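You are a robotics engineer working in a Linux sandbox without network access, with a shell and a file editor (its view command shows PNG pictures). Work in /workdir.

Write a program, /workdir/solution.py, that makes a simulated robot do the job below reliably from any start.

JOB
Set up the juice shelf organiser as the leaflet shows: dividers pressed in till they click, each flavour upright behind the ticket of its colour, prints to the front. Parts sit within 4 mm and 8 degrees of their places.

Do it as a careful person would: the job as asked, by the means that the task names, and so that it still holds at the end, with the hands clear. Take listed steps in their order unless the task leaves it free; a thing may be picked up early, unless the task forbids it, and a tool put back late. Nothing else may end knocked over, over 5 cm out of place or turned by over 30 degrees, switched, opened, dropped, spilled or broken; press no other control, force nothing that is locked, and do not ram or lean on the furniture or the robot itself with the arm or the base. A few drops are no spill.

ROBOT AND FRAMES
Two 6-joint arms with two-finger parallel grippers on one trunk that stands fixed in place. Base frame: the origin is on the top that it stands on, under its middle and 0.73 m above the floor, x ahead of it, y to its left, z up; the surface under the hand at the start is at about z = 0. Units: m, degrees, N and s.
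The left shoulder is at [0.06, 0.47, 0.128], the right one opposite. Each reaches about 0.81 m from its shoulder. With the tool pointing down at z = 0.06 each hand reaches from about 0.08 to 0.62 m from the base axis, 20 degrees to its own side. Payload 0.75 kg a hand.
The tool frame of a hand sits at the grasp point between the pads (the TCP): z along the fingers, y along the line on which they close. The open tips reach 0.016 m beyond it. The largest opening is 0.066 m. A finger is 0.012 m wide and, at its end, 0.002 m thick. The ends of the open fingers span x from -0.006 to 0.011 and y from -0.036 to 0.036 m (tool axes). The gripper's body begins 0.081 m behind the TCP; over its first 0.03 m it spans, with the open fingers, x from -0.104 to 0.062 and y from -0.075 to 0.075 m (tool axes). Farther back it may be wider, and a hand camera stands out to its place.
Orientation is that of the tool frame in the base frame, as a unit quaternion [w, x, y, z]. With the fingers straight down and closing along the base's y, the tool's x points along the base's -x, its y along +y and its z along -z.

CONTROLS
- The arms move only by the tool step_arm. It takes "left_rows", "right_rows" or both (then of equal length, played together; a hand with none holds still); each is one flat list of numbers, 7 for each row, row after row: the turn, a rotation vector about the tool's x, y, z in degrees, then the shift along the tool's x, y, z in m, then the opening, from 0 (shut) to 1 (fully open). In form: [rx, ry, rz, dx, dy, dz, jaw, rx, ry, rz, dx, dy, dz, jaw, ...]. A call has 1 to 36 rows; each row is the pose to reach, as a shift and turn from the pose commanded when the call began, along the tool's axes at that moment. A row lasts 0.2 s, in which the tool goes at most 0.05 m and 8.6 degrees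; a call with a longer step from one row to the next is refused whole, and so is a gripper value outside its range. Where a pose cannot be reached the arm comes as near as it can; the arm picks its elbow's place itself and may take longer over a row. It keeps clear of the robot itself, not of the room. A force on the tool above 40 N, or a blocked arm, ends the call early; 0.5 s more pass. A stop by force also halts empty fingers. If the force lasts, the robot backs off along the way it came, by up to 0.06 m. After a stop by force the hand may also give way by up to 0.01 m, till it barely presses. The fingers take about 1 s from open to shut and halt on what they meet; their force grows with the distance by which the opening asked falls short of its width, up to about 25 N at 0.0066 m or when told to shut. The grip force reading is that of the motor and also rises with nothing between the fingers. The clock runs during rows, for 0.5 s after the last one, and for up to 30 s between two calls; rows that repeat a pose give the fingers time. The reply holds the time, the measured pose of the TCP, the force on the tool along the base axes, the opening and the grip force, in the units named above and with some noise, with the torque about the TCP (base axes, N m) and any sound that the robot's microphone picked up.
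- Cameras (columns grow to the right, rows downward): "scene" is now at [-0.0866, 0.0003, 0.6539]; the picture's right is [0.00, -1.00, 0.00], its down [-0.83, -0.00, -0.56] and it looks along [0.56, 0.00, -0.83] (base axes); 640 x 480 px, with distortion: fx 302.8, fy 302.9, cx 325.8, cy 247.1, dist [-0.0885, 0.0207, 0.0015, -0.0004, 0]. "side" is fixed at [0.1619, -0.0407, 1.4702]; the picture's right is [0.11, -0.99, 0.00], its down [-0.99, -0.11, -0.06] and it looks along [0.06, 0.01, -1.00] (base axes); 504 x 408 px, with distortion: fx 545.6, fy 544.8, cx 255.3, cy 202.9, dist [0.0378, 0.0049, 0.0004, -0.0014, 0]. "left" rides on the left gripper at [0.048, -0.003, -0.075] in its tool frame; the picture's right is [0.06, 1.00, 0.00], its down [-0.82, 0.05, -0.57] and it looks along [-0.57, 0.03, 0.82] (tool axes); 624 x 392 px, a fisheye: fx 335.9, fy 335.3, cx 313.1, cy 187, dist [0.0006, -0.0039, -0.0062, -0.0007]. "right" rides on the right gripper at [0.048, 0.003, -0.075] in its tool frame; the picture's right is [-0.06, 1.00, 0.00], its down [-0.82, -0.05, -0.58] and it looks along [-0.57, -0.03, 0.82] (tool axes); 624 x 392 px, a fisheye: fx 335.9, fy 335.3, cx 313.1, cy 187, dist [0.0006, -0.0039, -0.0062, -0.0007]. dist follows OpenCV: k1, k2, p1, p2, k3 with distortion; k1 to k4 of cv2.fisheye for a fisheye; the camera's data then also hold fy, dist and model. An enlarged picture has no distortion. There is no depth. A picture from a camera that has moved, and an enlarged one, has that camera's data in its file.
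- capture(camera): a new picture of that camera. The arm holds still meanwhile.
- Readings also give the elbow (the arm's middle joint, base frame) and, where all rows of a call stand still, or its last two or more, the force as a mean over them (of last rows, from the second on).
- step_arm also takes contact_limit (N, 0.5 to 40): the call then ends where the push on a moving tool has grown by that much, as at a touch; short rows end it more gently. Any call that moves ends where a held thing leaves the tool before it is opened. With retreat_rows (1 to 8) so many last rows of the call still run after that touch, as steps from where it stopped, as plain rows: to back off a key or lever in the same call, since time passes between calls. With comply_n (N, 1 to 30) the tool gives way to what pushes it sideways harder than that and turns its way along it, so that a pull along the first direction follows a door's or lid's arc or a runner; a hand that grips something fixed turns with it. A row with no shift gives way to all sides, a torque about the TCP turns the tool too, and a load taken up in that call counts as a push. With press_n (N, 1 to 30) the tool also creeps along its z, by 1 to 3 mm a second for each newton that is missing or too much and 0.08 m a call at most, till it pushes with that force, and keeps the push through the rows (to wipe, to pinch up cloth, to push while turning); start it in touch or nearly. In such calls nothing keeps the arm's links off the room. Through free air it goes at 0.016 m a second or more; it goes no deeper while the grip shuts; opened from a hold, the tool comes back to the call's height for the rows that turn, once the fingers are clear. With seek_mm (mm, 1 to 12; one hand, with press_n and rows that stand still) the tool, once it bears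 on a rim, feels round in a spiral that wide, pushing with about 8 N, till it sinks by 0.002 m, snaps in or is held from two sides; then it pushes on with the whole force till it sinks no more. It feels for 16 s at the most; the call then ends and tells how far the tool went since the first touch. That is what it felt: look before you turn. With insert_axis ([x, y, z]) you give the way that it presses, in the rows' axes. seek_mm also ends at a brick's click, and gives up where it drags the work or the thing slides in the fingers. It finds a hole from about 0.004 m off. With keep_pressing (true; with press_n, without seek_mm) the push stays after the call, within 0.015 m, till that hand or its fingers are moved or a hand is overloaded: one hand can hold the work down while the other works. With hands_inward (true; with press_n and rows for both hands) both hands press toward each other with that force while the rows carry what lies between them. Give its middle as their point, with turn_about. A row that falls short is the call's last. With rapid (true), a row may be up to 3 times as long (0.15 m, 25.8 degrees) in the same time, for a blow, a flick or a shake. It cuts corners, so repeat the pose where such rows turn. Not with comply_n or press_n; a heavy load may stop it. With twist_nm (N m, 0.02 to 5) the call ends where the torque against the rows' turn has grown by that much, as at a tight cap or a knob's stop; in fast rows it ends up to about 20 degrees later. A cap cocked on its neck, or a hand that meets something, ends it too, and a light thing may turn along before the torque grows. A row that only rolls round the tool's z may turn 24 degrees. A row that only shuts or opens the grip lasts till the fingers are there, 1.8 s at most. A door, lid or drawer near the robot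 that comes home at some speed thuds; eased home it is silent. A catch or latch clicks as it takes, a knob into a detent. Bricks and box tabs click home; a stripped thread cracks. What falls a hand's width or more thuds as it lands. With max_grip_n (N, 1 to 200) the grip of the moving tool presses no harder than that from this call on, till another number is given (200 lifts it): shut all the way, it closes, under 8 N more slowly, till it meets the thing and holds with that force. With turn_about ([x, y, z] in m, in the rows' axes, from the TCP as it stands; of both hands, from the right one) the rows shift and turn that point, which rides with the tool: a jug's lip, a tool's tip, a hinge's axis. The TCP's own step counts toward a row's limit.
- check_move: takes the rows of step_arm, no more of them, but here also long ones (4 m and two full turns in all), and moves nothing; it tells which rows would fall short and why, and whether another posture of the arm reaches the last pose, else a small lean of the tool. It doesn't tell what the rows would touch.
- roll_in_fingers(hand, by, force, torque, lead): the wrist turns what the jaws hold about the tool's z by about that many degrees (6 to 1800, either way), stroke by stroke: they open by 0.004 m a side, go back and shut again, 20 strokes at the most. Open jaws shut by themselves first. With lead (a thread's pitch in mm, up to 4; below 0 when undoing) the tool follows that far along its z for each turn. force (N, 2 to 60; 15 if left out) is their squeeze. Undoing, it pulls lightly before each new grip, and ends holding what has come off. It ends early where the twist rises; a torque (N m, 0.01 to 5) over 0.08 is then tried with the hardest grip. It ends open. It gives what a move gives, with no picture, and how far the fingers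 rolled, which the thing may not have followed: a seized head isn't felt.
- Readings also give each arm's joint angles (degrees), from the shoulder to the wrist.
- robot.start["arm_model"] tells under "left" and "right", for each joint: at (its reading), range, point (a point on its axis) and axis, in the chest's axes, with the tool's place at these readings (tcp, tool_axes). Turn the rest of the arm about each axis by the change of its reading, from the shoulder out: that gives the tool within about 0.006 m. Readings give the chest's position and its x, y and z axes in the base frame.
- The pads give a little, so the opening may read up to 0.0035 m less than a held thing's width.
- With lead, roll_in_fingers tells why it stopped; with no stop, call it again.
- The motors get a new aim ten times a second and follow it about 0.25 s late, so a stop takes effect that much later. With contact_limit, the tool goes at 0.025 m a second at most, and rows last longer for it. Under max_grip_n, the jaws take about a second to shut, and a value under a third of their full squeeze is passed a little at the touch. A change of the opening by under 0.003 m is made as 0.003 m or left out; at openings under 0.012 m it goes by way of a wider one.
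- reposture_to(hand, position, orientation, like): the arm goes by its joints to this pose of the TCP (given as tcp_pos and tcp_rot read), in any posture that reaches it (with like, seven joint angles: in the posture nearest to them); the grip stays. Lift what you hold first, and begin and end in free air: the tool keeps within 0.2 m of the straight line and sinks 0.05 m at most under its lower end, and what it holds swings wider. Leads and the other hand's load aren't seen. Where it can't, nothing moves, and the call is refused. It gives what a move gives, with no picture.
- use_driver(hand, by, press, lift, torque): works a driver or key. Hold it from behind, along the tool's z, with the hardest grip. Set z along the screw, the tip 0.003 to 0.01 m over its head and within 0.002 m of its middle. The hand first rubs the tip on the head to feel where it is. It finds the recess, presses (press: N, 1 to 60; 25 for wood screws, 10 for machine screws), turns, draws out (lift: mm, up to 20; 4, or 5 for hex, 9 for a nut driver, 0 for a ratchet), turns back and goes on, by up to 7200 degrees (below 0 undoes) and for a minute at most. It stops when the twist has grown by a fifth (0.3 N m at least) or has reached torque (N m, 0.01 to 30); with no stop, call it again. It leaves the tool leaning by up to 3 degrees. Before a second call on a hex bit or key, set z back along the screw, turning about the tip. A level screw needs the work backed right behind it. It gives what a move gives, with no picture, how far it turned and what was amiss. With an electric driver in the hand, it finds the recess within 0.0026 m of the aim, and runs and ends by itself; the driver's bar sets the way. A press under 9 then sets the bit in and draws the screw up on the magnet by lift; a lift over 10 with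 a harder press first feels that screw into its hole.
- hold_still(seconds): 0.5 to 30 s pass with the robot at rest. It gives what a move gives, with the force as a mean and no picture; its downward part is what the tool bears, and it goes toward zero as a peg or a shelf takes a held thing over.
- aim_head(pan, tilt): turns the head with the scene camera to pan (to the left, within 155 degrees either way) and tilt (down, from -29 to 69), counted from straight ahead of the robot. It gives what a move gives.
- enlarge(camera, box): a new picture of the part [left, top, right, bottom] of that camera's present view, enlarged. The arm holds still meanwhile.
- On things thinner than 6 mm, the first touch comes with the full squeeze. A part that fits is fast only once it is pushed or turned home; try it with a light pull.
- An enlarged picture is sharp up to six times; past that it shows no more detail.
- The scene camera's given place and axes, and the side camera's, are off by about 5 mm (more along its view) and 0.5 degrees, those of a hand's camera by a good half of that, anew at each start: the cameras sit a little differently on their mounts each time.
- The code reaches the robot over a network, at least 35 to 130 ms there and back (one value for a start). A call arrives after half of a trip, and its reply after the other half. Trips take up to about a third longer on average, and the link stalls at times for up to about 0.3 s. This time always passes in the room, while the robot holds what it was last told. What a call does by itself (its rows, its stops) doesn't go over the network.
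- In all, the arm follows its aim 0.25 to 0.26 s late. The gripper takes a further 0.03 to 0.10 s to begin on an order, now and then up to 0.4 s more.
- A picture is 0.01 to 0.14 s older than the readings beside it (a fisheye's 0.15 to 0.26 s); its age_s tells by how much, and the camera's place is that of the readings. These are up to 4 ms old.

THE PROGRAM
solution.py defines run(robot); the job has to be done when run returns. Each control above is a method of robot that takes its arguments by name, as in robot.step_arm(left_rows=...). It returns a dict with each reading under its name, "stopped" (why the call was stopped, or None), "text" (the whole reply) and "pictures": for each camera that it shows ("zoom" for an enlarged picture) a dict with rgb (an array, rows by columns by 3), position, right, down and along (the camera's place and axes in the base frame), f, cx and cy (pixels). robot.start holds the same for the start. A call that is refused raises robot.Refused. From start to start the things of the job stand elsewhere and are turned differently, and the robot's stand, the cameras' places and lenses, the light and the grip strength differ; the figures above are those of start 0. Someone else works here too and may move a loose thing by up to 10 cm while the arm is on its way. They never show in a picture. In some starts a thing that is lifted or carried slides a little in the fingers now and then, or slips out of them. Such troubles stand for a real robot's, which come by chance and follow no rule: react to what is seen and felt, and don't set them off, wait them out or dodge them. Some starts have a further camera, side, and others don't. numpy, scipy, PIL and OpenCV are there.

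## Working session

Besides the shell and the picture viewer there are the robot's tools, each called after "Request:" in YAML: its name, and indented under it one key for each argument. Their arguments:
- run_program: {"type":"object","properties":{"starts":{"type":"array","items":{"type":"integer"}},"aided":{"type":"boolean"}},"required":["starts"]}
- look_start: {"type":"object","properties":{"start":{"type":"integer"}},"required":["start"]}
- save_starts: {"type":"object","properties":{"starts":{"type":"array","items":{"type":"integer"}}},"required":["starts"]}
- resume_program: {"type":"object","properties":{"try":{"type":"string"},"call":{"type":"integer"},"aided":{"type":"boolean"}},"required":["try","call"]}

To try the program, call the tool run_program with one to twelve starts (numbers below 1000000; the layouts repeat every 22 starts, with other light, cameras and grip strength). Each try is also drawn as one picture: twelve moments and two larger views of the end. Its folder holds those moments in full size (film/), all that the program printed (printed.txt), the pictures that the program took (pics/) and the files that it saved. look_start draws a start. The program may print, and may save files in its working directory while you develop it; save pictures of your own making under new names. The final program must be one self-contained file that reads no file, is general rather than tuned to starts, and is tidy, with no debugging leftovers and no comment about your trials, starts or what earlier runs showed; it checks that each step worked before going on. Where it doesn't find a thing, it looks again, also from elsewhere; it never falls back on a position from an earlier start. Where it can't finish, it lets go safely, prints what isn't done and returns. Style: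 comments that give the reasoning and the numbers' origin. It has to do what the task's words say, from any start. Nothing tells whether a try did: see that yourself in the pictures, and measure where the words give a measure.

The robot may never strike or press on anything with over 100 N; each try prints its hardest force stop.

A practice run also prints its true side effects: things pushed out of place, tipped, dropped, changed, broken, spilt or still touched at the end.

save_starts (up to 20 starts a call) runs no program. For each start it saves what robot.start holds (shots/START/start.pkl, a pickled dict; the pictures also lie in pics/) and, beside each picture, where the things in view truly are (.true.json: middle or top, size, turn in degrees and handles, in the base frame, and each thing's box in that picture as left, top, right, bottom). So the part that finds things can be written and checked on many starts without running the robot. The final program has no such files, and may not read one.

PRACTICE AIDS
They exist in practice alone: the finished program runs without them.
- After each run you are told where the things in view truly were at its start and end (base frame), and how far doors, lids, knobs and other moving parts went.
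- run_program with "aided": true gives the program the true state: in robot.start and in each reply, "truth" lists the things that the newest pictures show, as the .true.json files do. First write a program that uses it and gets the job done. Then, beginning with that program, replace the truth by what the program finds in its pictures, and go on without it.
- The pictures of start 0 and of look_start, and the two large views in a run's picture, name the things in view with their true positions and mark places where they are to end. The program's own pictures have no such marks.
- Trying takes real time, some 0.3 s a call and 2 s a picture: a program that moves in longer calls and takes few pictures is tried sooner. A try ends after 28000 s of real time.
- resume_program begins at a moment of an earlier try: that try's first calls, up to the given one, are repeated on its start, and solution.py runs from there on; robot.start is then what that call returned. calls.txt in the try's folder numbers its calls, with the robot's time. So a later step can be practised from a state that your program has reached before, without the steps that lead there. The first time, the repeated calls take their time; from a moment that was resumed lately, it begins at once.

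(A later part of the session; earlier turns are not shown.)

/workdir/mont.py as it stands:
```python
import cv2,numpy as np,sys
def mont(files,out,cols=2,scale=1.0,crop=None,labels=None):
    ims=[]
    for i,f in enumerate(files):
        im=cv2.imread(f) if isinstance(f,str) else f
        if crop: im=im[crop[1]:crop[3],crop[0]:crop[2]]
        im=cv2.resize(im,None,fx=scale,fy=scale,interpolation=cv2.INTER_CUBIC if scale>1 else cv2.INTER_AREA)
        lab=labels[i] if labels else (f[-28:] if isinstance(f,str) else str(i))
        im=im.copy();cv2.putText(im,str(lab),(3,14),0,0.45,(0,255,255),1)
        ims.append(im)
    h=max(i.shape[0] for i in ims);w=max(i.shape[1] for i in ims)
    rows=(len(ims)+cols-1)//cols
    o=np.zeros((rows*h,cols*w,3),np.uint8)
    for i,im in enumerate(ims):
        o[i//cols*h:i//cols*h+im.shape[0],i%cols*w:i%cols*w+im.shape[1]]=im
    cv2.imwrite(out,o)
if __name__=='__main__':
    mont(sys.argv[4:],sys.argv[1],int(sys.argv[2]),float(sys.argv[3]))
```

```bash
cd /workdir && cat src/f_arm.py
```

```text
# ------------------------------------------------------------------ the arms
# Joint angles are counted as the right arm reads them: waist, shoulder, elbow, forearm roll, wrist bend, tool roll.

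UPPER, FORE, HAND = np.array([0.06, 0, 0.3]), 0.3, 0.2  # link lengths, from robot.start["arm_model"]
FULL_OPENING = 66 * MM
PADS = np.array([3.5, 0, 13]) * MM  # where the fingertips bear, in the tool's frame
# The joints' ranges less a few degrees.  The elbow and the wrist stay bent, since they are singular when straight.
LOW, HIGH = np.radians([(-170, -98, 22, -168, 12, -171), (170, 66, 168, 168, 120, 171)])


class Trouble(Exception):
    """A step didn't work out; the table has to be looked at again."""


def links(q):
    """The poses of the upper arm, the forearm, the wrist and the tool, from the shoulder."""
    waist = turn(EZ, q[0])
    upper = waist @ turn(EY, q[1])
    fore = upper @ pose(rot(EY * q[2]), UPPER)
    wrist = fore @ pose(rot(EZ * q[3]), FORE * EZ) @ pose(rot(EY * q[4])) @ shift(z=HAND)
    return upper, fore, wrist, wrist @ turn(EZ, q[5])


def joints_for(T):
    """The joint angles that put the tool at a pose, or at each of an array of poses, from the shoulder.
    Out of reach, the elbow comes out straight."""
    x, y, z = (T[..., k, 3] - HAND * T[..., k, 2] for k in range(3))
    upper, slant = math.hypot(*UPPER), math.atan2(UPPER[0], UPPER[2])
    bend = np.arccos(np.clip((x * x + y * y + z * z - upper ** 2 - FORE ** 2) / (2 * upper * FORE), -1, 1))
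    waist = np.arctan2(y, x)
    pitch = np.arctan2(np.hypot(x, y), z) - np.arctan2(FORE * np.sin(bend), upper + FORE * np.cos(bend)) + bend
    cw, sw, cp, sp = (f(a)[..., None] for a in (waist, pitch) for f in (np.cos, np.sin))
    # The rows of the tool's orientation in the forearm's frame.
    outward = cw * T[..., 0, :3] + sw * T[..., 1, :3]
    u, v, w = cp * outward - sp * T[..., 2, :3], cw * T[..., 1, :3] - sw * T[..., 0, :3], sp * outward + cp * T[..., 2, :3]
    return np.stack([waist, pitch - bend - slant, bend + slant, np.arctan2(v[..., 2], u[..., 2]),
                     np.arccos(np.clip(w[..., 2], -1, 1)), np.arctan2(w[..., 1], -w[..., 0])], -1)


def loads(q, payload=0.0):
    """The moments of the links' weights on each joint, in kg m."""
    upper, fore, wrist, tool = links(q)
    elbow, centre = fore[:3, 3], apply(tool, -HAND * EZ)
    masses = ((elbow / 2, 0.8), ((elbow + centre) / 2, 0.8), (apply(tool, (-0.02, 0, -0.11)), 0.9),
              (tool[:3, 3], payload))
    hinges = ((0 * EZ, EZ), (0 * EZ, upper[:3, 1]), (elbow, upper[:3, 1]), (centre, fore[:3, 2]),
              (centre, wrist[:3, 1]), (centre, tool[:3, 2]))
    out = np.zeros(6)
    for k, (point, axis) in enumerate(hinges):
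        lever = sum(mass * (place - point) for place, mass in masses[min(max(k - 1, 0), 2):])
        out[k] = lever[0] * axis[1] - lever[1] * axis[0]
    return out


def filled_in(path, step):
    return np.vstack([np.linspace(a, b, 2 + int(np.abs(b - a).max() / step))[:-1] for a, b in zip(path, path[1:])] +
                     [path[-1]])


def paced(path, speed):
    """The joint angles for each row along a path, at up to `speed` m/s and easing in and out."""
    fine = filled_in(path, 4 * DEG)
    tools = [links(q)[3] for q in fine]
    # In rows of 0.2 s; turning is paced as if the tool swung a point 0.27 m away.
    along = np.r_[0, np.cumsum([max(d, 0.27 * a) / (0.2 * speed) + 1e-9 for d, a in map(apart, tools, tools[1:])])]
    count = math.ceil(along[-1]) + 3
    pace = np.minimum(np.minimum(np.arange(1, count + 1) / 2, (np.arange(count, 0, -1) / 4) ** 1.5), 1)
    stops = along[-1] * np.cumsum(pace) / pace.sum()
    return np.array([np.interp(stops, along, column) for column in fine.T]).T


def hand_bodies(T, opening):
    fingers = [Body(FINGERS[side], T @ shift(y=side * opening / 2)) for side in (-1, 1)]
    return fingers + [Body(PALM, T, margin=3 * MM)]


class Arm:
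    """One arm: where its tool truly is for given readings, and how to bring the readings to wanted values."""
    # How far the motors give under a moment (per kg m), and half of the dead band that friction makes.
    SAG = np.radians([0, 1.7, 0.85, 4, 4, 10])
    BAND = np.radians([0.12, 0.95, 0.4, 0.13, 0.2, 0.2])
    # Spreads of the unknowns: the joints' zeros, the shoulder's place and lean, the links' bending, the tool's seat.
    SPREAD = np.r_[[3 * DEG] * 6, 12 * MM, 12 * MM, 4 * MM, [0.3 * DEG] * 2, [0.8 * DEG] * 4, [MM] * 3, [0.3 * DEG] * 2]

    def __init__(self, robot, hand):
        self.robot, self.hand, self.side = robot, hand, 1 if hand == "left" else -1
        self.shoulder = shift(*np.add(robot.start["arm_model"][hand]["point"][1], robot.start["chest position"]))
        self.errors, self.sightings = np.zeros(len(self.SPREAD)), []
        self.local = np.eye(4)  # what the last picture showed the model to be off by
        self.camera_error = np.eye(4)
        self.jaw, self.clicked = 1.0, False
        self.held = self.grip = None
        self.way_out = []  # poses that lead back into free air
        self.lead = np.c_[np.zeros(6), self.BAND]  # for each joint: a steady offset, and the dead band
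        self.doubt = np.array([np.diag([(0.3 * band) ** 2] * 2) for band in self.BAND])
        self.way = np.zeros(6)
        self.take(robot.start)
        self.aim, self.in_step = self.read, False
        self.fisheye = robot.start["pictures"][hand]
        self.fisheye_mount = inv(self.read) @ camera_pose(self.fisheye)

    def take(self, reply):
        self.reply = reply
        self.clicked |= any(line.startswith("heard") and ("snap" in line or "click" in line)
                            for line in reply["text"].splitlines())
        self.read = pose(Rotation.from_quat(np.roll(reply[self.hand + "_tcp_rot"], -1)).as_matrix(),
                         reply[self.hand + "_tcp_pos"])
        self.q = joints_for(inv(self.shoulder) @ self.read)
        self.opening = reply[self.hand + "_gripper_width"]

    # -- the model

    def parts(self, errors=None):
        e = self.errors if errors is None else errors
        base = self.shoulder @ pose(rot((e[9], e[10], 0)), e[6:9])
        return base, e[:6], np.r_[0, e[11:15], 0], pose(rot((e[18], e[19], 0)), e[15:18])

    def modelled(self, q, errors=None):
        base, zeros, bending, seat = self.parts(errors)
        return base @ links(q + zeros + bending * loads(q))[3] @ seat

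    def tool_at(self, q):
        return self.local @ self.modelled(q)

    @property
    def T(self):
        return self.tool_at(self.q)

    def joints(self, T):
        """The readings at which the tool is truly at T, or None if they are out of range."""
        base, zeros, bending, seat = self.parts()
        true = joints_for(inv(self.local @ base) @ T @ inv(seat))
        q = true - zeros - bending * loads(true - zeros)
        return q if (q >= LOW).all() and (q <= HIGH).all() and true[2] > LOW[2] - 3 * DEG else None

    def spare(self, poses):
        """For an array of the tool's poses, about how far the joints are from the ends of their ranges."""
        base, zeros, _, _ = self.parts()
        true = joints_for(inv(base) @ poses)
        return np.minimum(np.minimum(true - zeros - LOW, HIGH - true + zeros).min(-1), true[..., 2] - LOW[2] + 3 * DEG)

    def learn(self, q, T, covariance):
        """Adds a sighting of the tool at T for the readings q, and fits the model to all sightings."""
        floor = np.diag([0.25 * MM] * 3 + [0.08 * DEG] * 3) ** 2  # what the model can't describe
        self.sightings.append((q, T, np.linalg.cholesky(np.linalg.inv(covariance + floor)).T))

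        def misfit(x):
            return np.concatenate([x] + [W @ between(T, self.modelled(q, x * self.SPREAD)) for q, T, W in self.sightings])

        self.errors = least_squares(misfit, self.errors / self.SPREAD, loss="soft_l1", f_scale=2, max_nfev=12).x * self.SPREAD
        self.local = np.eye(4)

    def arm_bodies(self, q):
        base, zeros, _, _ = self.parts()
        return [Body(shape, base @ T, margin=8 * MM) for shape, T in zip((UPPER_ARM, FOREARM, WRIST), links(q + zeros))]

    def bodies(self):
        """All of the arm as it is now, with its pedestal and what it holds."""
        pedestal = Body(PEDESTAL, shift(*self.parts()[0][:2, 3]), margin=3 * MM)
        load = [self.load.at(self.T @ self.load.T)] if self.held else []
        return [pedestal] + self.arm_bodies(self.q) + hand_bodies(self.T, self.opening) + load

    @property
    def load(self):
        """What it holds, in the tool's frame."""
        return self.held and self.held.at(inv(self.grip.tool))

    # -- moving

    def aim_for(self, q, way, push=0.0):
        """The pose to command so that the joints come to rest at q, having moved the given way (-1 to 1).
        A push (N) counts as a load that pulls up.  Merely aiming lower would shove outward with half of it."""
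        payload = (0.2 if self.held and self.held.shape is CARTON else 0.0) - push / 9.81
        return self.shoulder @ links(q - self.SAG * loads(q, payload) + self.lead[:, 0] + self.lead[:, 1] * way)[3]

    def play(self, aims, **options):
        """Commands the poses, one to a row, and returns why it was stopped, if it was."""
        steps = [self.aim]
        for T in aims:
            d = between(steps[-1], T)
            count = math.ceil(max(np.linalg.norm(d[:3]) / 0.048, np.linalg.norm(d[3:]) / (8.3 * DEG), 1))
            steps += [nudge(T, d * (k + 1 - count) / count) for k in range(count)]
        for first in range(1, len(steps), 36):
            moves = [inv(self.aim) @ T for T in steps[first:first + 36]]
            rows = [float(x) for D in moves for x in (*rotvec(D) / DEG, *D[:3, 3], self.jaw)]
            self.take(self.robot.step_arm(**{self.hand + "_rows": rows}, **options))
            self.aim = steps[first + len(moves) - 1]
            if self.reply["stopped"]:
                # The robot has changed its commanded pose by an unknown amount; the readings are the best guess.
                self.way = np.zeros(6)
                self.aim, self.in_step = self.aim_for(self.q, self.way), False
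                self.doubt[:, 0, 0] += self.BAND ** 2
                return self.reply["stopped"]
        return None

    def reposture(self, q):
        """Goes by the joints, which also makes the robot's commanded pose known again."""
        self.lead[:, 0], self.way = 0, np.zeros(6)
        T = self.aim_for(q, self.way)
        like = np.insert(np.degrees(q) * [-self.side, 1, 1, -self.side, 1, -self.side], 2, 0)
        self.take(self.robot.reposture_to(hand=self.hand, position=T[:3, 3].tolist(), like=like.tolist(),
                                          orientation=np.roll(Rotation.from_matrix(T[:3, :3]).as_quat(), 1).tolist()))
        self.aim, self.in_step = T, not self.reply["stopped"]

    def follow(self, *legs, speed=0.18, free=True, push=None):
        """Moves along paths of joint angles.  Each joint is led by its dead band while it moves, and let go to the
        band's middle at the end, or it would creep on.  In free air the lead is learned from where it ends.
        With a push (N) the tool isn't let go, but ends bearing straight down that hard."""
        start, aims, last = self.q, [], self.q
        for q in [q for leg, first in zip(legs, [start] + [leg[-1] for leg in legs]) for q in paced([first, *leg], speed)]:
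            self.way, last = np.clip(self.way + (q - last) / (0.03 * DEG), -1, 1), q
            aims.append(self.aim_for(q, self.way))
        way = self.way
        if push is None:
            self.way = np.zeros(6)
            aims += aims[-1:] * 2 + [self.aim_for(last, self.way)]
        else:
            aims += [self.aim_for(last, way, push * share) for share in (0.25, 0.5, 0.75, 1, 1)]
        stopped = self.play(aims)
        if stopped:
            raise Trouble(stopped)
        for k in np.flatnonzero(np.abs(way) > 0.99) if free else ():
            self.doubt[k, 0, 0] += (self.BAND[k] * min(0.25, 0.06 + 0.5 * np.abs(last - start).max())) ** 2
            h = np.array([1, way[k]])
            gain = self.doubt[k] @ h / (h @ self.doubt[k] @ h + (0.02 * DEG + 0.04 * self.BAND[k]) ** 2)
            self.lead[k] += gain * np.clip(last[k] - self.q[k], -self.BAND[k], self.BAND[k])
            self.lead[k, 1] = np.clip(self.lead[k, 1], 0.3 * self.BAND[k], 1.8 * self.BAND[k])
            self.doubt[k] -= np.outer(gain, h @ self.doubt[k])

    def line(self, T, start=None):
        """The joint path of a straight move to T, or None if some of it is out of reach."""
        start = self.T if start is None else start
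        d = between(start, T)
        count = 1 + int(max(np.linalg.norm(d[:3]) / 0.012, np.linalg.norm(d[3:]) / (6 * DEG)))
        path = [self.joints(nudge(start, d * (k + 1) / count)) for k in range(count)]
        if any(q is None for q in path) or np.abs(np.diff(path, axis=0)).max(initial=0) > 40 * DEG:
            return None
        return path

    def go(self, *poses, **options):
        """Straight moves from pose to pose."""
        legs = [self.line(T, start) for start, T in zip((self.T,) + poses, poses)]
        if not all(legs):
            raise Trouble(f"the {self.hand} arm can't reach")
        self.follow(*legs, **options)

    def edge_to(self, T):
        """A straight move in among things.  Friction hides a touch from the force reading, so it goes by stages and
        ends if the tool falls behind.  The arm gives 1 mm to 1.4 N, so one stage can build up 20 N at most."""
        start, d = self.T, between(self.T, T)
        count = 1 + int(np.linalg.norm(d[:3]) / 0.014)
        for k in range(count):
            stage = nudge(start, d * (k + 1) / count)
            self.go(stage, speed=0.04)
            if between(self.T, stage)[:3] @ unit(d[:3]) > 6 * MM:
                raise Trouble(f"the {self.hand} hand has met something")

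    def settle(self, T, within=MM):
        """Corrects the tool's place till the readings put it at T; height counts half.  Each move scatters by
        about 0.6 mm, so there is no use in asking for less."""
        for _ in range(4):
            d, q = between(self.T, T), self.joints(T)
            if q is None or np.linalg.norm(d[:3] * [1, 1, 0.5]) < within and np.linalg.norm(d[3:]) < 0.5 * DEG:
                break
            self.follow([q], speed=0.05)

    def fingers(self, opening, newtons=200):
        self.jaw = float(np.clip(opening / FULL_OPENING, 0, 1))
        self.play([self.aim] * 2, max_grip_n=newtons)

    # -- its camera

    def picture(self, point=None, radius=0.0):
        """An enlarged picture around a point, or of the widest square.  Its rig is the tool, as the model has it."""
        height, width = self.fisheye["rgb"].shape[:2]
        middle, half = np.array([width, height]) / 2, height / 2
        if point is not None:
            c = apply(inv(self.T @ self.camera_error @ self.fisheye_mount), point)
            # In a fisheye, the distance from the middle of the picture is the angle from its axis.
            middle = (unit(c[:2]) * math.atan2(math.hypot(*c[:2]), c[2]) * self.fisheye["f"] +
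                      [self.fisheye["cx"], self.fisheye["cy"]])
            half = np.clip(math.atan2(radius, np.linalg.norm(c)) * self.fisheye["f"], 60, half)
        zoom = self.robot.enlarge(camera=self.hand, box=box_around(middle, half, half, width, height))["pictures"]["zoom"]
        # The joints creep, and the camera's place is a fresh reading of them.
        self.q = joints_for(inv(self.shoulder) @ camera_pose(zoom) @ inv(self.fisheye_mount))
        return View(zoom["rgb"], zoom["f"], (zoom["cx"], zoom["cy"]), Rig(self.modelled(self.q)),
                    self.camera_error @ self.fisheye_mount)


def box_around(middle, half_width, half_height, width, height):
    u, v = np.clip(middle, (half_width, half_height), (width - half_width, height - half_height))
    return [round(float(x)) for x in (u - half_width, v - half_height, u + half_width, v + half_height)]
```

```bash
cd /workdir && ./lg 028_start33 101 180 | grep -v "look deck\|survey\|search" | cut -c1-170 | head -60; python3 mont.py v/m.jpg 2 0.55 runs/028_start33/dbg/0082_hand0.jpg runs/028_start33/dbg/0082_hand1.jpg runs/028_start33/dbg/0099_hand0.jpg runs/028_start33/dbg/0099_hand1.jpg; ./lg 025_start29 768 780 | cut -c1-200
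```

```text
101 218 PRINT Looking again: the left hand has met something
118 236  in_hand divider [-0.2 -0.2 0 0.2 0.2 0] share 0.74 views 2 open 2.9 [-97.6 -0.8 55.6] 
127 258    f 0 [0.1 -0.4 9.6 -0.1 -0.4 -0.2] [8.0 -12.8 0]
128 260    f 8 [0.0 0.4 9.4 0.1 0 0.3] [-3.5 7.1 1.1]
129 262    f 15 [1.0 -0.7 9.1 -0.1 -0.1 0] [-0.6 4.1 8.0]
129 262  lower divider False [324.5 -23.9 4.0] lean 5 [1.0 -0.7 9.1 -0.1 -0.1 0] [-100.0 0.7 39.1] 
133 267  in_hand divider [-0.1 0.3 -0.3 -0.7 0.1 0] share 0.68 views 2 open 2.9 [-96.9 -0.3 58.0] 
141 287    f 0 [-0.3 -0.1 2.6 0.3 0.1 -0.4] [7.7 -15.5 -1.3]
142 289    f 8 [0.1 -0.3 2.1 -0.5 -0.2 0] [4.0 -7.9 3.6]
143 292 heard: snap
143 292    f 16 [0.1 -0.7 0.8 -0.1 -0.1 -0.1] [-4.7 9.1 11.2]
144 294  lower divider True [325.6 -23.4 4.0] lean 4 [0.1 -0.3 1.0 0 -0.1 -0.1] [-99.1 0.3 31.0] 
148 297  sight 0.74 2
148 297  check divider True 0 mm 0 deg [-99.0 0 30.0] 
150 305  look tray [0.6 0 0 0 0 0.1] local [0 0.1 0.1 0 0 0] sup 0.93 180
150 305  look_at divider [0.6 0 -0.1 0 0 0.1] share 0.76
150 305 grip left divider [380.2 343.5 33.9] at [0.0 0 35.0] w 4 lean 0 open 22
156 316  gripped 2.9 [0.3 0.2 1.1 0 0 0]
160 327  in_hand divider [0.2 -0.8 0.2 0.2 -0.2 0] share 0.73 views 2 open 2.9 [-33.9 0 61.0] TRUE [-34.4 -0.4 61.0] yaw 0 tilt 0
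168 347    f 0 [-1.1 1.3 10.5 0.4 0.3 0.1] [4.6 -8.6 -0.8]
169 350    f 8 [0.2 1.1 10.4 0 0 -0.2] [-1.3 4.3 4.9]
170 352    f 15 [0.0 -1.6 5.8 -0.4 -0.1 -0.1] [-0.3 5.5 9.4]
171 354    f 8 [-0.2 -1.9 4.1 -0.1 0.1 -0.1] [2.5 -3.1 17.1]
172 357    f 16 [-1.2 0.5 5.2 0.4 0.2 0] [-4.3 13.2 12.5]
173 359  lower divider False [259.5 -13.4 4.0] lean 1 [-1.0 1.3 6.4 0.5 0.2 0] [-33.9 1.0 36.4] TRUE [-32.7 1.9 37.0] yaw 0 tilt 5
177 363  in_hand divider [-0.1 3.0 0.4 4.5 0.1 0] share 0.77 views 2 open 2.9 [-32.1 -0.4 58.7] TRUE [-31.2 -0.9 59.0] yaw 0 tilt 4
773 1688  gripped 44.5 [0.6 0.1 0 -0.1 0 0.2]
775 1695 STOPPED step_arm stopped in row 14 (right hand): the held thing left the tool; the commanded pose is now the measured one
775 1695 heard: thud
775 1695 PRINT Looking again: stopped in row 14 (right hand): the held thing left the tool; the commanded pose is now the measured one
```

View /workdir/v/m.jpg

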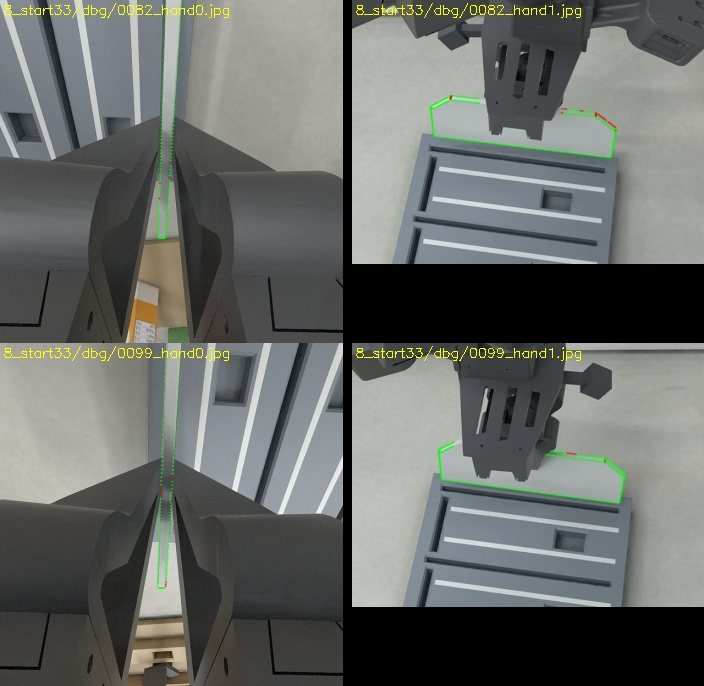

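```bash
cd /workdir && ./lg 028_start31 372 470 | grep -v "look deck\|    f " | cut -c1-190 | head -40; ls runs/028_start31/dbg | awk -F_ '$1>=375 && $1<=402' | tr '\n' ' '
```

```text
374 878  lower litchi ticket True [227.0 -26.5 4.0] lean 0 [0.0 1.1 0.1 0.2 0 0] [0.0 -65.0 27.1] TRUE [-0.3 -67.0 27.0] yaw 0 tilt 1
378 882  sight 0.29 2
382 893  sight 0.46 2
382 893  check litchi ticket False 3.3 mm 1.8 deg [0.6 -65.4 30.0] TRUE [-0.3 -65.0 27.0] yaw 0 tilt 4
385 905  look_at litchi ticket [-0.3 0.2 0 0 0 0] share 04
385 905 PRINT Looking again: the litchi ticket isn't where it was
398 912  search [] 1
400 920  search [('litchi ticket', '[227.6 -25.4 30.0]', '1', '0.20')] 0
400 920 survey missing []
403 932  look_at litchi ticket [-0.2 0.6 0 0 0 0] share 04
403 932 PRINT Looking again: the litchi ticket isn't where it was
416 939  search [] 1
418 948  search [('litchi ticket', '[227.4 -24.7 30.0]', '1', '0.18')] 0
418 948 survey missing []
421 960  look_at litchi ticket [-0.3 0.3 0 0 0 0] share 03
421 960 PRINT Looking again: the litchi ticket isn't where it was
434 966  search [] 1
436 975  search [('litchi ticket', '[227.1 -24.4 30.0]', '1', '0.25')] 0
436 975 survey missing []
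439 987  look_at litchi ticket [0 0.5 0 0 0 0] share 07
439 987 PRINT Looking again: the litchi ticket isn't where it was
452 993  search [('litchi ticket', '[227.1 -23.9 30.0]', '1', '0.03')] 0
452 993 survey missing []
454 1003  look_at litchi ticket [-0.3 0.5 0 0 0 0] share 0.15
454 1003 PRINT Looking again: the litchi ticket isn't where it was
467 1010  search [('litchi ticket', '[226.8 -23.4 30.0]', '1', '0.24')] 0
467 1010 survey missing []
469 1020  look_at litchi ticket [-1.2 1.1 -0.5 -0.3 -0.3 0.5] share 0.38
469 1020 grip left litchi ticket [225.4 -22.2 29.5] at [0.0 0 32.0] w 4 lean 1 open 22
0378_check.pkl 0378_check0.jpg 0378_check1.jpg 0382_check0.jpg 0382_check1.jpg 0385_at.pkl 0385_at0.jpg 0400_hunt.pkl 0400_hunt0.jpg 0400_survey.pkl 0400_survey0.jpg 
```

```bash
cd /workdir && python3 mont.py v/m.jpg 3 0.6 runs/028_start31/dbg/0378_check0.jpg runs/028_start31/dbg/0378_check1.jpg runs/028_start31/dbg/0382_check0.jpg runs/028_start31/dbg/0382_check1.jpg runs/028_start31/dbg/0385_at0.jpg runs/028_start31/dbg/0400_hunt0.jpg; ./lg 028_start31 470 500 | grep -v "look deck\|    f " | cut -c1-190 | head; grep -h "check.*ticket" runs/02[158]*/log.txt | cut -c1-150
```

```text
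474 1031  gripped 2.9 [0.9 0.3 -0.2 -0.1 0 0]
477 1037  in_hand litchi ticket [0.5 0.1 -2.4 0 1.0 0.2] share 0.73 views 1 open 2.9 [0.7 -86.2 54.5] TRUE [1.5 -88.0 55.0] yaw 1 tilt 1
484 1057  lower litchi ticket True [226.3 -24.3 4.0] lean 1 [0.5 2.6 -0.4 0.3 -0.3 -0.1] [0.4 -63.5 26.6] TRUE [0.8 -66.0 27.0] yaw 0 tilt 1
488 1061  sight 0.11 2
492 1072  sight 0.81 2
492 1072  check litchi ticket True 0 mm 0 deg [0.0 -66.0 27.0] TRUE [0.9 -65.0 27.0] yaw 0 tilt 0
495 1083  look tray [-0.3 -0.6 0 0 0 -0.1] local [0.1 -0.3 0.6 -0.2 -0.1 0] sup 0.90 229
495 1083  look_at orange ticket [-0.5 -0.5 -0.1 0 0.1 0.1] share 0.77
495 1083 grip left orange ticket [217.1 317.8 30.9] at [0.0 0 32.0] w 4 lean 0 open 22
238 577  check guava ticket True 0.0 mm 0.0 deg TRUE [-65.8 -65.5 27.0] yaw 0 tilt 0
310 739  check litchi ticket True 0.0 mm 0.0 deg TRUE [0.7 -66.7 27.0] yaw 0 tilt 0
504 1151  check orange ticket True 0.0 mm 0.0 deg TRUE [65.3 -66.7 27.0] yaw 0 tilt 0
371 820  check guava ticket True 0.0 mm 0.0 deg [-66.0 -66.0 27.0] TRUE [-66.3 -66.7 27.0] yaw 0 tilt 3
395 883  check litchi ticket True 0.0 mm 0.0 deg [-0.0 -66.0 27.0] TRUE [-0.6 -65.3 27.0] yaw 0 tilt 3
417 937  check orange ticket True 0.0 mm 0.0 deg [66.0 -66.0 27.0] TRUE [65.7 -66.1 27.0] yaw 0 tilt 0
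326 701  check guava ticket True 0.0 mm 0.0 deg [-66.0 -66.0 27.0] TRUE [-65.1 -66.6 27.0] yaw 0 tilt 1
350 758  check litchi ticket True 0.0 mm 0.0 deg [0.0 -66.0 27.0] TRUE [0.2 -66.3 27.0] yaw 0 tilt 1
372 811  check orange ticket True 0.0 mm 0.0 deg [66.0 -66.0 27.0] TRUE [66.5 -66.0 27.0] yaw 0 tilt 0
319 714  check guava ticket True 0.0 mm 0.0 deg [-66.0 -66.0 27.0] TRUE [-65.5 -66.0 27.0] yaw 0 tilt 0
344 779  check litchi ticket False 3.7 mm 1.0 deg [-0.2 -65.0 30.5] TRUE [-0.1 -67.3 27.0] yaw 0 tilt 4
365 829  check litchi ticket True 0.0 mm 0.0 deg [-0.0 -66.0 27.0] TRUE [0.7 -65.2 27.0] yaw 0 tilt 0
385 878  check orange ticket True 0.0 mm 0.0 deg [66.0 -66.0 27.0] TRUE [66.0 -66.5 27.0] yaw 0 tilt 0
353 820  check guava ticket True 0.0 mm 0.0 deg [-66.0 -66.0 27.0] TRUE [-66.4 -66.7 27.0] yaw 0 tilt 2
382 893  check litchi ticket False 3.3 mm 1.8 deg [0.6 -65.4 30.0] TRUE [-0.3 -65.0 27.0] yaw 0 tilt 4
492 1072  check litchi ticket True 0.0 mm 0.0 deg [0.0 -66.0 27.0] TRUE [0.9 -65.0 27.0] yaw 0 tilt 0
519 1139  check orange ticket True 0.0 mm 0.0 deg [66.0 -66.0 27.0] TRUE [65.9 -65.2 27.0] yaw 0 tilt 0
271 625  check guava ticket True 0.0 mm 0.0 deg [-66.0 -66.0 27.0] TRUE [-66.0 -68.0 27.0] yaw 0 tilt 5
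294 682  check litchi ticket True 0.0 mm 0.0 deg [0.0 -66.0 27.0] TRUE [0.0 -66.0 27.0] yaw 0 tilt 0
320 745  check orange ticket True 0.0 mm 0.0 deg [66.0 -66.0 27.0] TRUE [66.0 -66.0 27.0] yaw 0 tilt 0
374 824  check guava ticket True 0.0 mm 0.0 deg [-66.0 -66.0 27.0] TRUE [-66.5 -66.2 27.0] yaw 0 tilt 0
397 878  check litchi ticket True 0.0 mm 0.0 deg [0.0 -66.0 27.0] TRUE [-0.5 -66.9 27.0] yaw 0 tilt 1
418 930  check orange ticket True 0.0 mm 0.0 deg [66.0 -66.0 27.0] TRUE [65.2 -66.6 27.0] yaw 0 tilt 0
```

View /workdir/v/m.jpg

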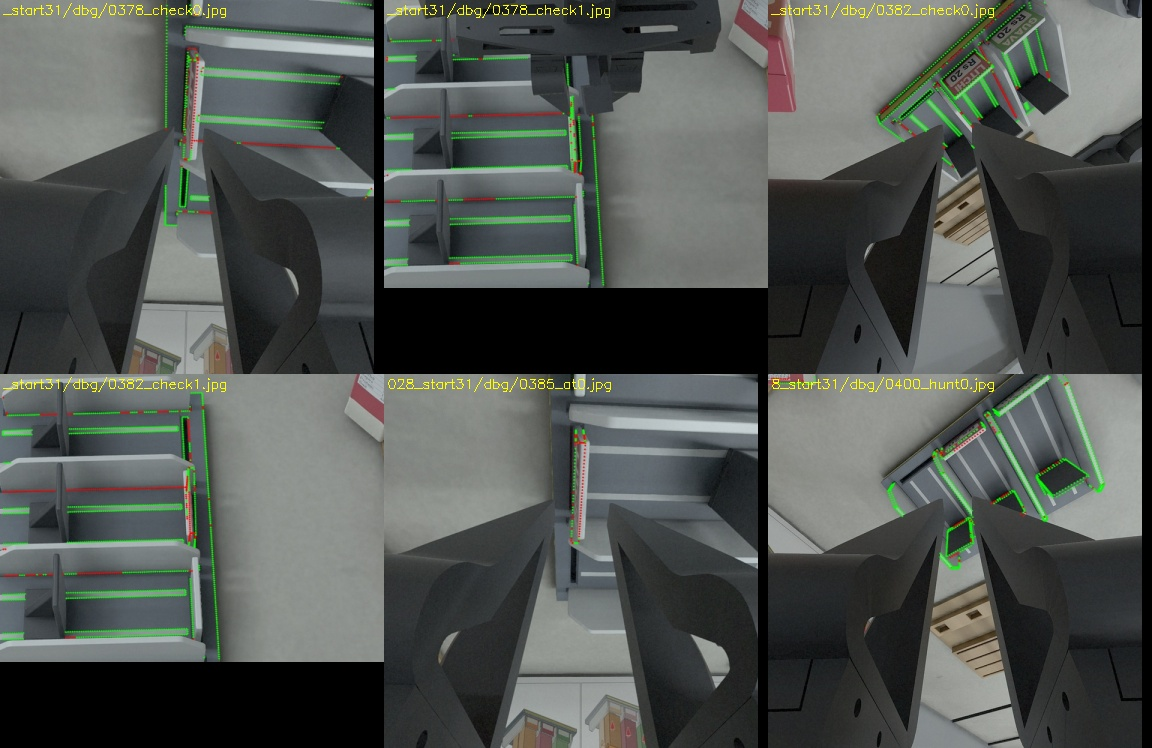

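```bash
cd /workdir && grep -n "^def \|^class \|^[A-Z_]* = " src/a_math.py src/b_vision.py src/d_find.py src/e_clear.py src/g_route.py | cut -c1-170; cat src/c_parts.py
```

```text
src/a_math.py:18:MM = 1e-3
src/a_math.py:19:DEG = math.pi / 180
src/a_math.py:23:def unit(v):
src/a_math.py:28:def rot(vector):
src/a_math.py:32:def rotvec(R):
src/a_math.py:36:def pose(R=None, p=(0, 0, 0)):
src/a_math.py:44:def shift(x=0.0, y=0.0, z=0.0):
src/a_math.py:48:def turn(axis, angle):
src/a_math.py:52:def flat_pose(x, y, z, yaw):
src/a_math.py:56:def inv(T):
src/a_math.py:60:def apply(T, points):
src/a_math.py:64:def nudge(T, d):
src/a_math.py:69:def between(A, B):
src/a_math.py:74:def apart(A, B):
src/a_math.py:80:def level_part(T):
src/a_math.py:84:def yaw_of(T):
src/a_math.py:88:def tilt_of(T):
src/a_math.py:92:def wrap(angle):
src/b_vision.py:4:class Solid:
src/b_vision.py:24:def block(x0, x1, y0, y1, z0, z1, radius=0.0):
src/b_vision.py:31:def prism(half_width, outline, radius=0.0):
src/b_vision.py:37:def frame_lines(middle, u, v, shade=0):
src/b_vision.py:45:class Shape:
src/b_vision.py:89:def depth_in(planes, points):
src/b_vision.py:94:class Body:
src/b_vision.py:114:def hidden(points, eye, bodies, owner=None, pieces=None):
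src/b_vision.py:142:def camera_pose(picture):
src/b_vision.py:148:class View:
src/b_vision.py:193:def lookup(image, uv):
src/b_vision.py:202:class Outline:
src/b_vision.py:276:def near_to(item, T, metres, radians):
src/b_vision.py:283:def align(views, seen, others, free, beliefs, reaches=(12, 6, 3, 3), most=500):
src/b_vision.py:332:def support(views, body, others, within=1.3):
src/b_vision.py:343:def edge_maps(image, plain):
src/b_vision.py:357:def edge_bins(outward, shade):
src/b_vision.py:362:def slide(view, seen, others, reach, rolls=(0.0,), scales=(1.0,), count=1):
src/d_find.py:4:class Rig:
src/d_find.py:11:def reproject(views, rig, mount, f, centre, size):
src/d_find.py:32:def top_view(view, pixel, z):
src/d_find.py:42:REACHED = ((-0.04, 0.76), (-0.72, 0.72))
src/d_find.py:45:def in_reach(point):
src/d_find.py:49:def search_flat(view, shape, z, turns, count, span=(-0.72, 0.72)):
src/d_find.py:75:def lies_flat(body, metres=0.02, radians=5 * DEG):
src/d_find.py:80:def best_fit(view, shape, poses, others, name, reaches=(10, 6, 3, 3)):
src/d_find.py:93:def jiggled(view, fit, others):
src/d_find.py:107:def moved_for(view, body, camera):
src/d_find.py:113:def find_deck(view, others=()):
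src/d_find.py:120:def stock_on(T):
src/d_find.py:126:def wood_view(view):
src/d_find.py:130:def find_tray_and_board(view, others):
src/d_find.py:148:def level_camera(view, fits):
src/d_find.py:164:def leaflet_pose(x, y, yaw):
src/d_find.py:168:def find_leaflet(view, others):
src/d_find.py:183:def tints(view):
src/d_find.py:213:def silhouette(view, body, canvas, value=1, scale=1.0, origin=(0, 0)):
src/d_find.py:222:def gaps_under(points, supports):
src/d_find.py:234:def rests(body, supports, spread=0.5 * MM):
src/d_find.py:238:def turns_about_z(ups, step, span=360):
src/d_find.py:248:def all_round(count):
src/d_find.py:254:def face_ups(shape):
src/d_find.py:266:def attitudes(shape):
src/d_find.py:276:def marks_of(shape):
src/d_find.py:282:def aspects(shape):
src/d_find.py:307:def match_aspects(view, shape, like, unseen, seed, level, count):
src/d_find.py:353:def alike(shape, A, B):
src/d_find.py:359:def tint_agreement(view, body, others):
src/d_find.py:373:def evidence(views, body, others):
src/d_find.py:391:def unsteadiness(body, supports):
src/d_find.py:400:def settle_fit(views, body, others, supports, reaches=(8, 6, 4, 3, 3)):
src/d_find.py:408:def level_at(place, supports):
src/d_find.py:414:def rested(view, shape, T, supports):
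src/d_find.py:423:def fit_near(view, tint, seed, others, supports, unseen, count=12):
src/d_find.py:434:def seeds(view, like, size, floor):
src/d_find.py:445:def find_loose(view, wanted, others, supports):
src/d_find.py:477:def best_of(views, body, starts, others, beliefs, reaches=(10, 6, 4, 3, 3)):
src/d_find.py:492:def turn_dot_back(view, carton, others):
src/d_find.py:508:def flavours_at(view, patches, blockers):
src/d_find.py:518:def patch_on(T, xs, y, zs):
src/d_find.py:522:def seen_share(view, body, others):
src/d_find.py:529:def find_again(view, flat, others):
src/e_clear.py:4:def distinct(directions, count):
src/e_clear.py:14:def packed(shape):
src/e_clear.py:21:class Pieces:
src/g_route.py:3:TALLEST = 0.14  # a carton on the deck, with a little to spare
src/g_route.py:6:def hand_pieces(T, opening, load):
src/g_route.py:10:class Space:
# ------------------------------------------------------------------ the things of the job
# Sizes are in millimetres and were measured in enlarged pictures of the parts.  Every part has its origin in the
# middle of its underside, z up and its front towards -y, as it will stand in the deck.

LANES = (-66, 0, 66)
SLOTS = (-99, -33, 33, 99)
FLAVOURS = ("guava", "litchi", "orange")
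HOLDER_SOCKETS = ((85, -25), (85, 45), (85, 115))
RACK_SLOTS = (3, -33, -69, -105)
BAR_SLOTS = (75, 0, -75)


def ring_lines(middle, u, v, sides):
    """A light disc, drawn on the face that looks along u x v."""
    m, u, v = (np.array(a, float) * MM for a in (middle, u, v))
    rim = [math.cos(a) * u + math.sin(a) * v for a in np.linspace(0, 2 * math.pi, sides + 1)]
    return [(m + a, m + b, unit(np.cross(u, v)), unit(a + b), 1) for a, b in zip(rim, rim[1:])]


def deck_shape():
    lines = []
    for x in LANES:
        for side in (-14, 14):
            lines += frame_lines((x + side, 6, 16.2), (2, 0, 0), (0, 66, 0), 1)
        # The holes' dark walls begin under a chamfer of 1.6 mm.
        lines += frame_lines((x, -66, 14.4), (25.3, 0, 0), (0, 2.3, 0), -1)
        lines += frame_lines((x, 36, 14.4), (8.3, 0, 0), (0, 11.3, 0), -1)
    for x in SLOTS:
        lines += frame_lines((x, 0, 14.4), (2.3, 0, 0), (0, 70.3, 0), -1)
    return Shape([block(-112, 112, -80, 80, 0, 16)], lines)


def tray_shape(stock=()):
    lines = [line for x, y in HOLDER_SOCKETS for line in frame_lines((x, y, 20.1), (9.9, 0, 0), (0, 12.9, 0), -1)]
    return Shape([block(-130, 130, -150, 150, 0, 8), block(-109, 109, -116, -94, 8, 22),
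                  block(-113.3, 11.3, -12.4, 142.6, 8, 22), block(68, 102, -45, 135, 8, 20), *stock], lines, crisp=True)


def carton_shape(squeeze=(1, 1, 1)):
    """The body of a carton with its prints, scaled as a grip squeezes it."""
    lines, (w, d, _) = [], np.multiply(squeeze, (23, 18.5, 0))
    for s in (-1, 1):
        lines += ring_lines((0, d * s, 65), (-19 * squeeze[0] * s, 0, 0), (0, 0, 19), 16)
        lines += frame_lines((w * s, 0, 66), (0, 15 * squeeze[1] * s, 0), (0, 0, 19), 1)
        for a, b, n in (((2 - w, d, 25.5), (w - 2, d, 25.5), EY), ((w, 2 - d, 25.5), (w, d - 2, 25.5), EX)):
            lines.append((np.array(a) * [s, s, 1] * MM, np.array(b) * [s, s, 1] * MM, s * n, EZ, 1))
    return Shape([block(-w, w, -d, d, 0, 120, 1.8)], lines)


def carton_marks():
    """Points on a carton with their normals, and whether each has the flavour's colour (1) or is pale (0)."""
    rows = [(x, y, 120, 0, 0, 1, 1) for x, y in ((0, 0), (-13, 11), (13, -11), (0, 10), (0, -10))]
    for s in (-1, 1):
        wide = [(x, z, 1) for x in (-17, 0, 17) for z in (33, 92, 114)] + [(-19, 14, 0), (19, 14, 0), (0, 4, 0)]
        wide += [(16 * math.cos(a), 65 + 16 * math.sin(a), 0) for a in np.radians([0, 135, 180, 225, 270, 315])]
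        rows += [(-s * x, 18.5 * s, z, 0, s, 0, own) for x, z, own in wide]
        narrow = [(y, z, own) for y in (-10, 0, 10) for z, own in ((12, 0), (36, 1), (55, 0), (76, 0), (98, 1))]
        rows += [(23 * s, y, z, s, 0, 0, own) for y, z, own in narrow]
    return np.array(rows, float) * [MM, MM, MM, 1, 1, 1, 1]


def finger_shape(side):
    """One finger of a shut hand, in the tool's frame: the wedge of the last 50 mm, the loop and the carriage."""
    def piece(*levels):
        return Solid(np.array([(x, side * y, z) for z, xs, ys in levels for x in xs for y in ys]) * MM)

    wedge = ((16, (-1.4, 8.5), (-0.1, 1.4)), (-34, (-20.6, 18.5), (5.1, 23.8)))
    shape = Shape([piece(*wedge), piece(wedge[1], (-50, (-27, 28), (6.5, 27.5)), (-62, (-26, 28), (7, 27.5))),
                   piece((-62, (-20, 20), (7, 27)), (-82, (-20, 20), (7, 27)))])
    # Only the wedge's straight edges are exact enough to measure by.
    shape.samples = shape.samples[(shape.samples[:, 16] == 0) & (shape.samples[:, 2] > -33 * MM)]
    return shape


def plate_across_y(half_thickness, outline):
    return Solid(np.array([(x, y, z) for x, z in outline for y in (-half_thickness, half_thickness)]) * MM)


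DECK, TRAY, CARTON, CARTON_MARKS = deck_shape(), tray_shape(), carton_shape(), carton_marks()
BOARD = Shape([block(-130, 130, -150, 150, 0, 8)], crisp=True)
WOOD_PATCH = Shape(BOARD.solids, shade=1)
DIVIDER = Shape([prism(2, [(-69.5, 0.5), (69.5, 0.5), (69.5, 35.8), (53.8, 51.5), (-53.8, 51.5), (-69.5, 35.8)], 0.5)],
                fewest=12)
TICKET = Shape([block(-25, 25, -2, 2, 0, 46, 0.5)], fewest=12)
PLATES = (DIVIDER, TICKET)
STOCKED = tray_shape([Solid(part.solids[0].core + np.array([x, y, 8]) * MM, 0.5 * MM)
                      for part, xs, y in ((DIVIDER, RACK_SLOTS, 65), (TICKET, BAR_SLOTS, -105)) for x in xs])
STOP = Shape([block(-18, 18, -14, -10, 10.5, 72.5, 1), block(-18, 18, -14, 14, 10.5, 15.5, 1),
              block(-8, 8, -11, 11, 0, 12, 1), prism(3, [(-11, 14), (12.3, 14), (12.3, 15.5), (-11, 55)], 0.7)],
             shade=-1)
# An A3 sheet; its dark rectangle is the view from above, with the lanes' colours in it.
LEAFLET = Shape([block(-210, 210, 0, 3, 0, 297)], frame_lines((150.5, 0, 65), (45.5, 0, 0), (0, 0, 32.5), -1) +
                [line for x in (-150, 50) for line in frame_lines((x, 0, 74), (50.3, 0, 0), (0, 0, 65.5))] +
                frame_lines((150, 0, 74), (50.3, 0, 0), (0, 0, 65.5))[::2])
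LEAFLET_LEAN = 30 * DEG
FINGERS = {side: finger_shape(side) for side in (-1, 1)}
# The rail, the body, the hand camera on its stalk, and the housing opposite on its bracket.
PALM = Shape([block(-28, 22, -75, 75, -106, -80), block(-40, 30, -23, 23, -140, -86),
              plate_across_y(9, [(40, -85), (51, -74), (62, -85), (51, -96), (22, -93), (22, -85)]),
              plate_across_y(23, [(-76, -143), (-61, -118), (-101, -95), (-118, -123)]),
              block(-72, -38, -15, 15, -138, -113)])


def column(radius, z0, z1):
    """An upright eight-sided block, in millimetres."""
    angles = np.radians(22.5 + 45 * np.arange(8))
    return Solid(np.array([(1.083 * radius * math.cos(a), 1.083 * radius * math.sin(a), z)
                           for a in angles for z in (z0, z1)]) * MM)


# The rest of the robot, a little larger than it looks in the scene camera.
WRIST = Shape([column(38, -228, -140)])
FOREARM = Shape([block(-32, 32, -36, 36, -28, 275)])
UPPER_ARM = Shape([block(-28, 28, -38, 38, -25, 325), block(-28, 92, -38, 38, 268, 332)])
PEDESTAL = Shape([column(103, 0, 12), column(72, 0, 84), column(54, 84, 158), block(-200, -60, -58, 58, 0, 76)])
POST_FOOT, POST = Shape([column(53, 0, 45)]), Shape([column(22, 0, 600)])
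WALL = Shape([block(-1000, 1000, 185, 300, 0, 900)])  # from the leaflet's foot
```

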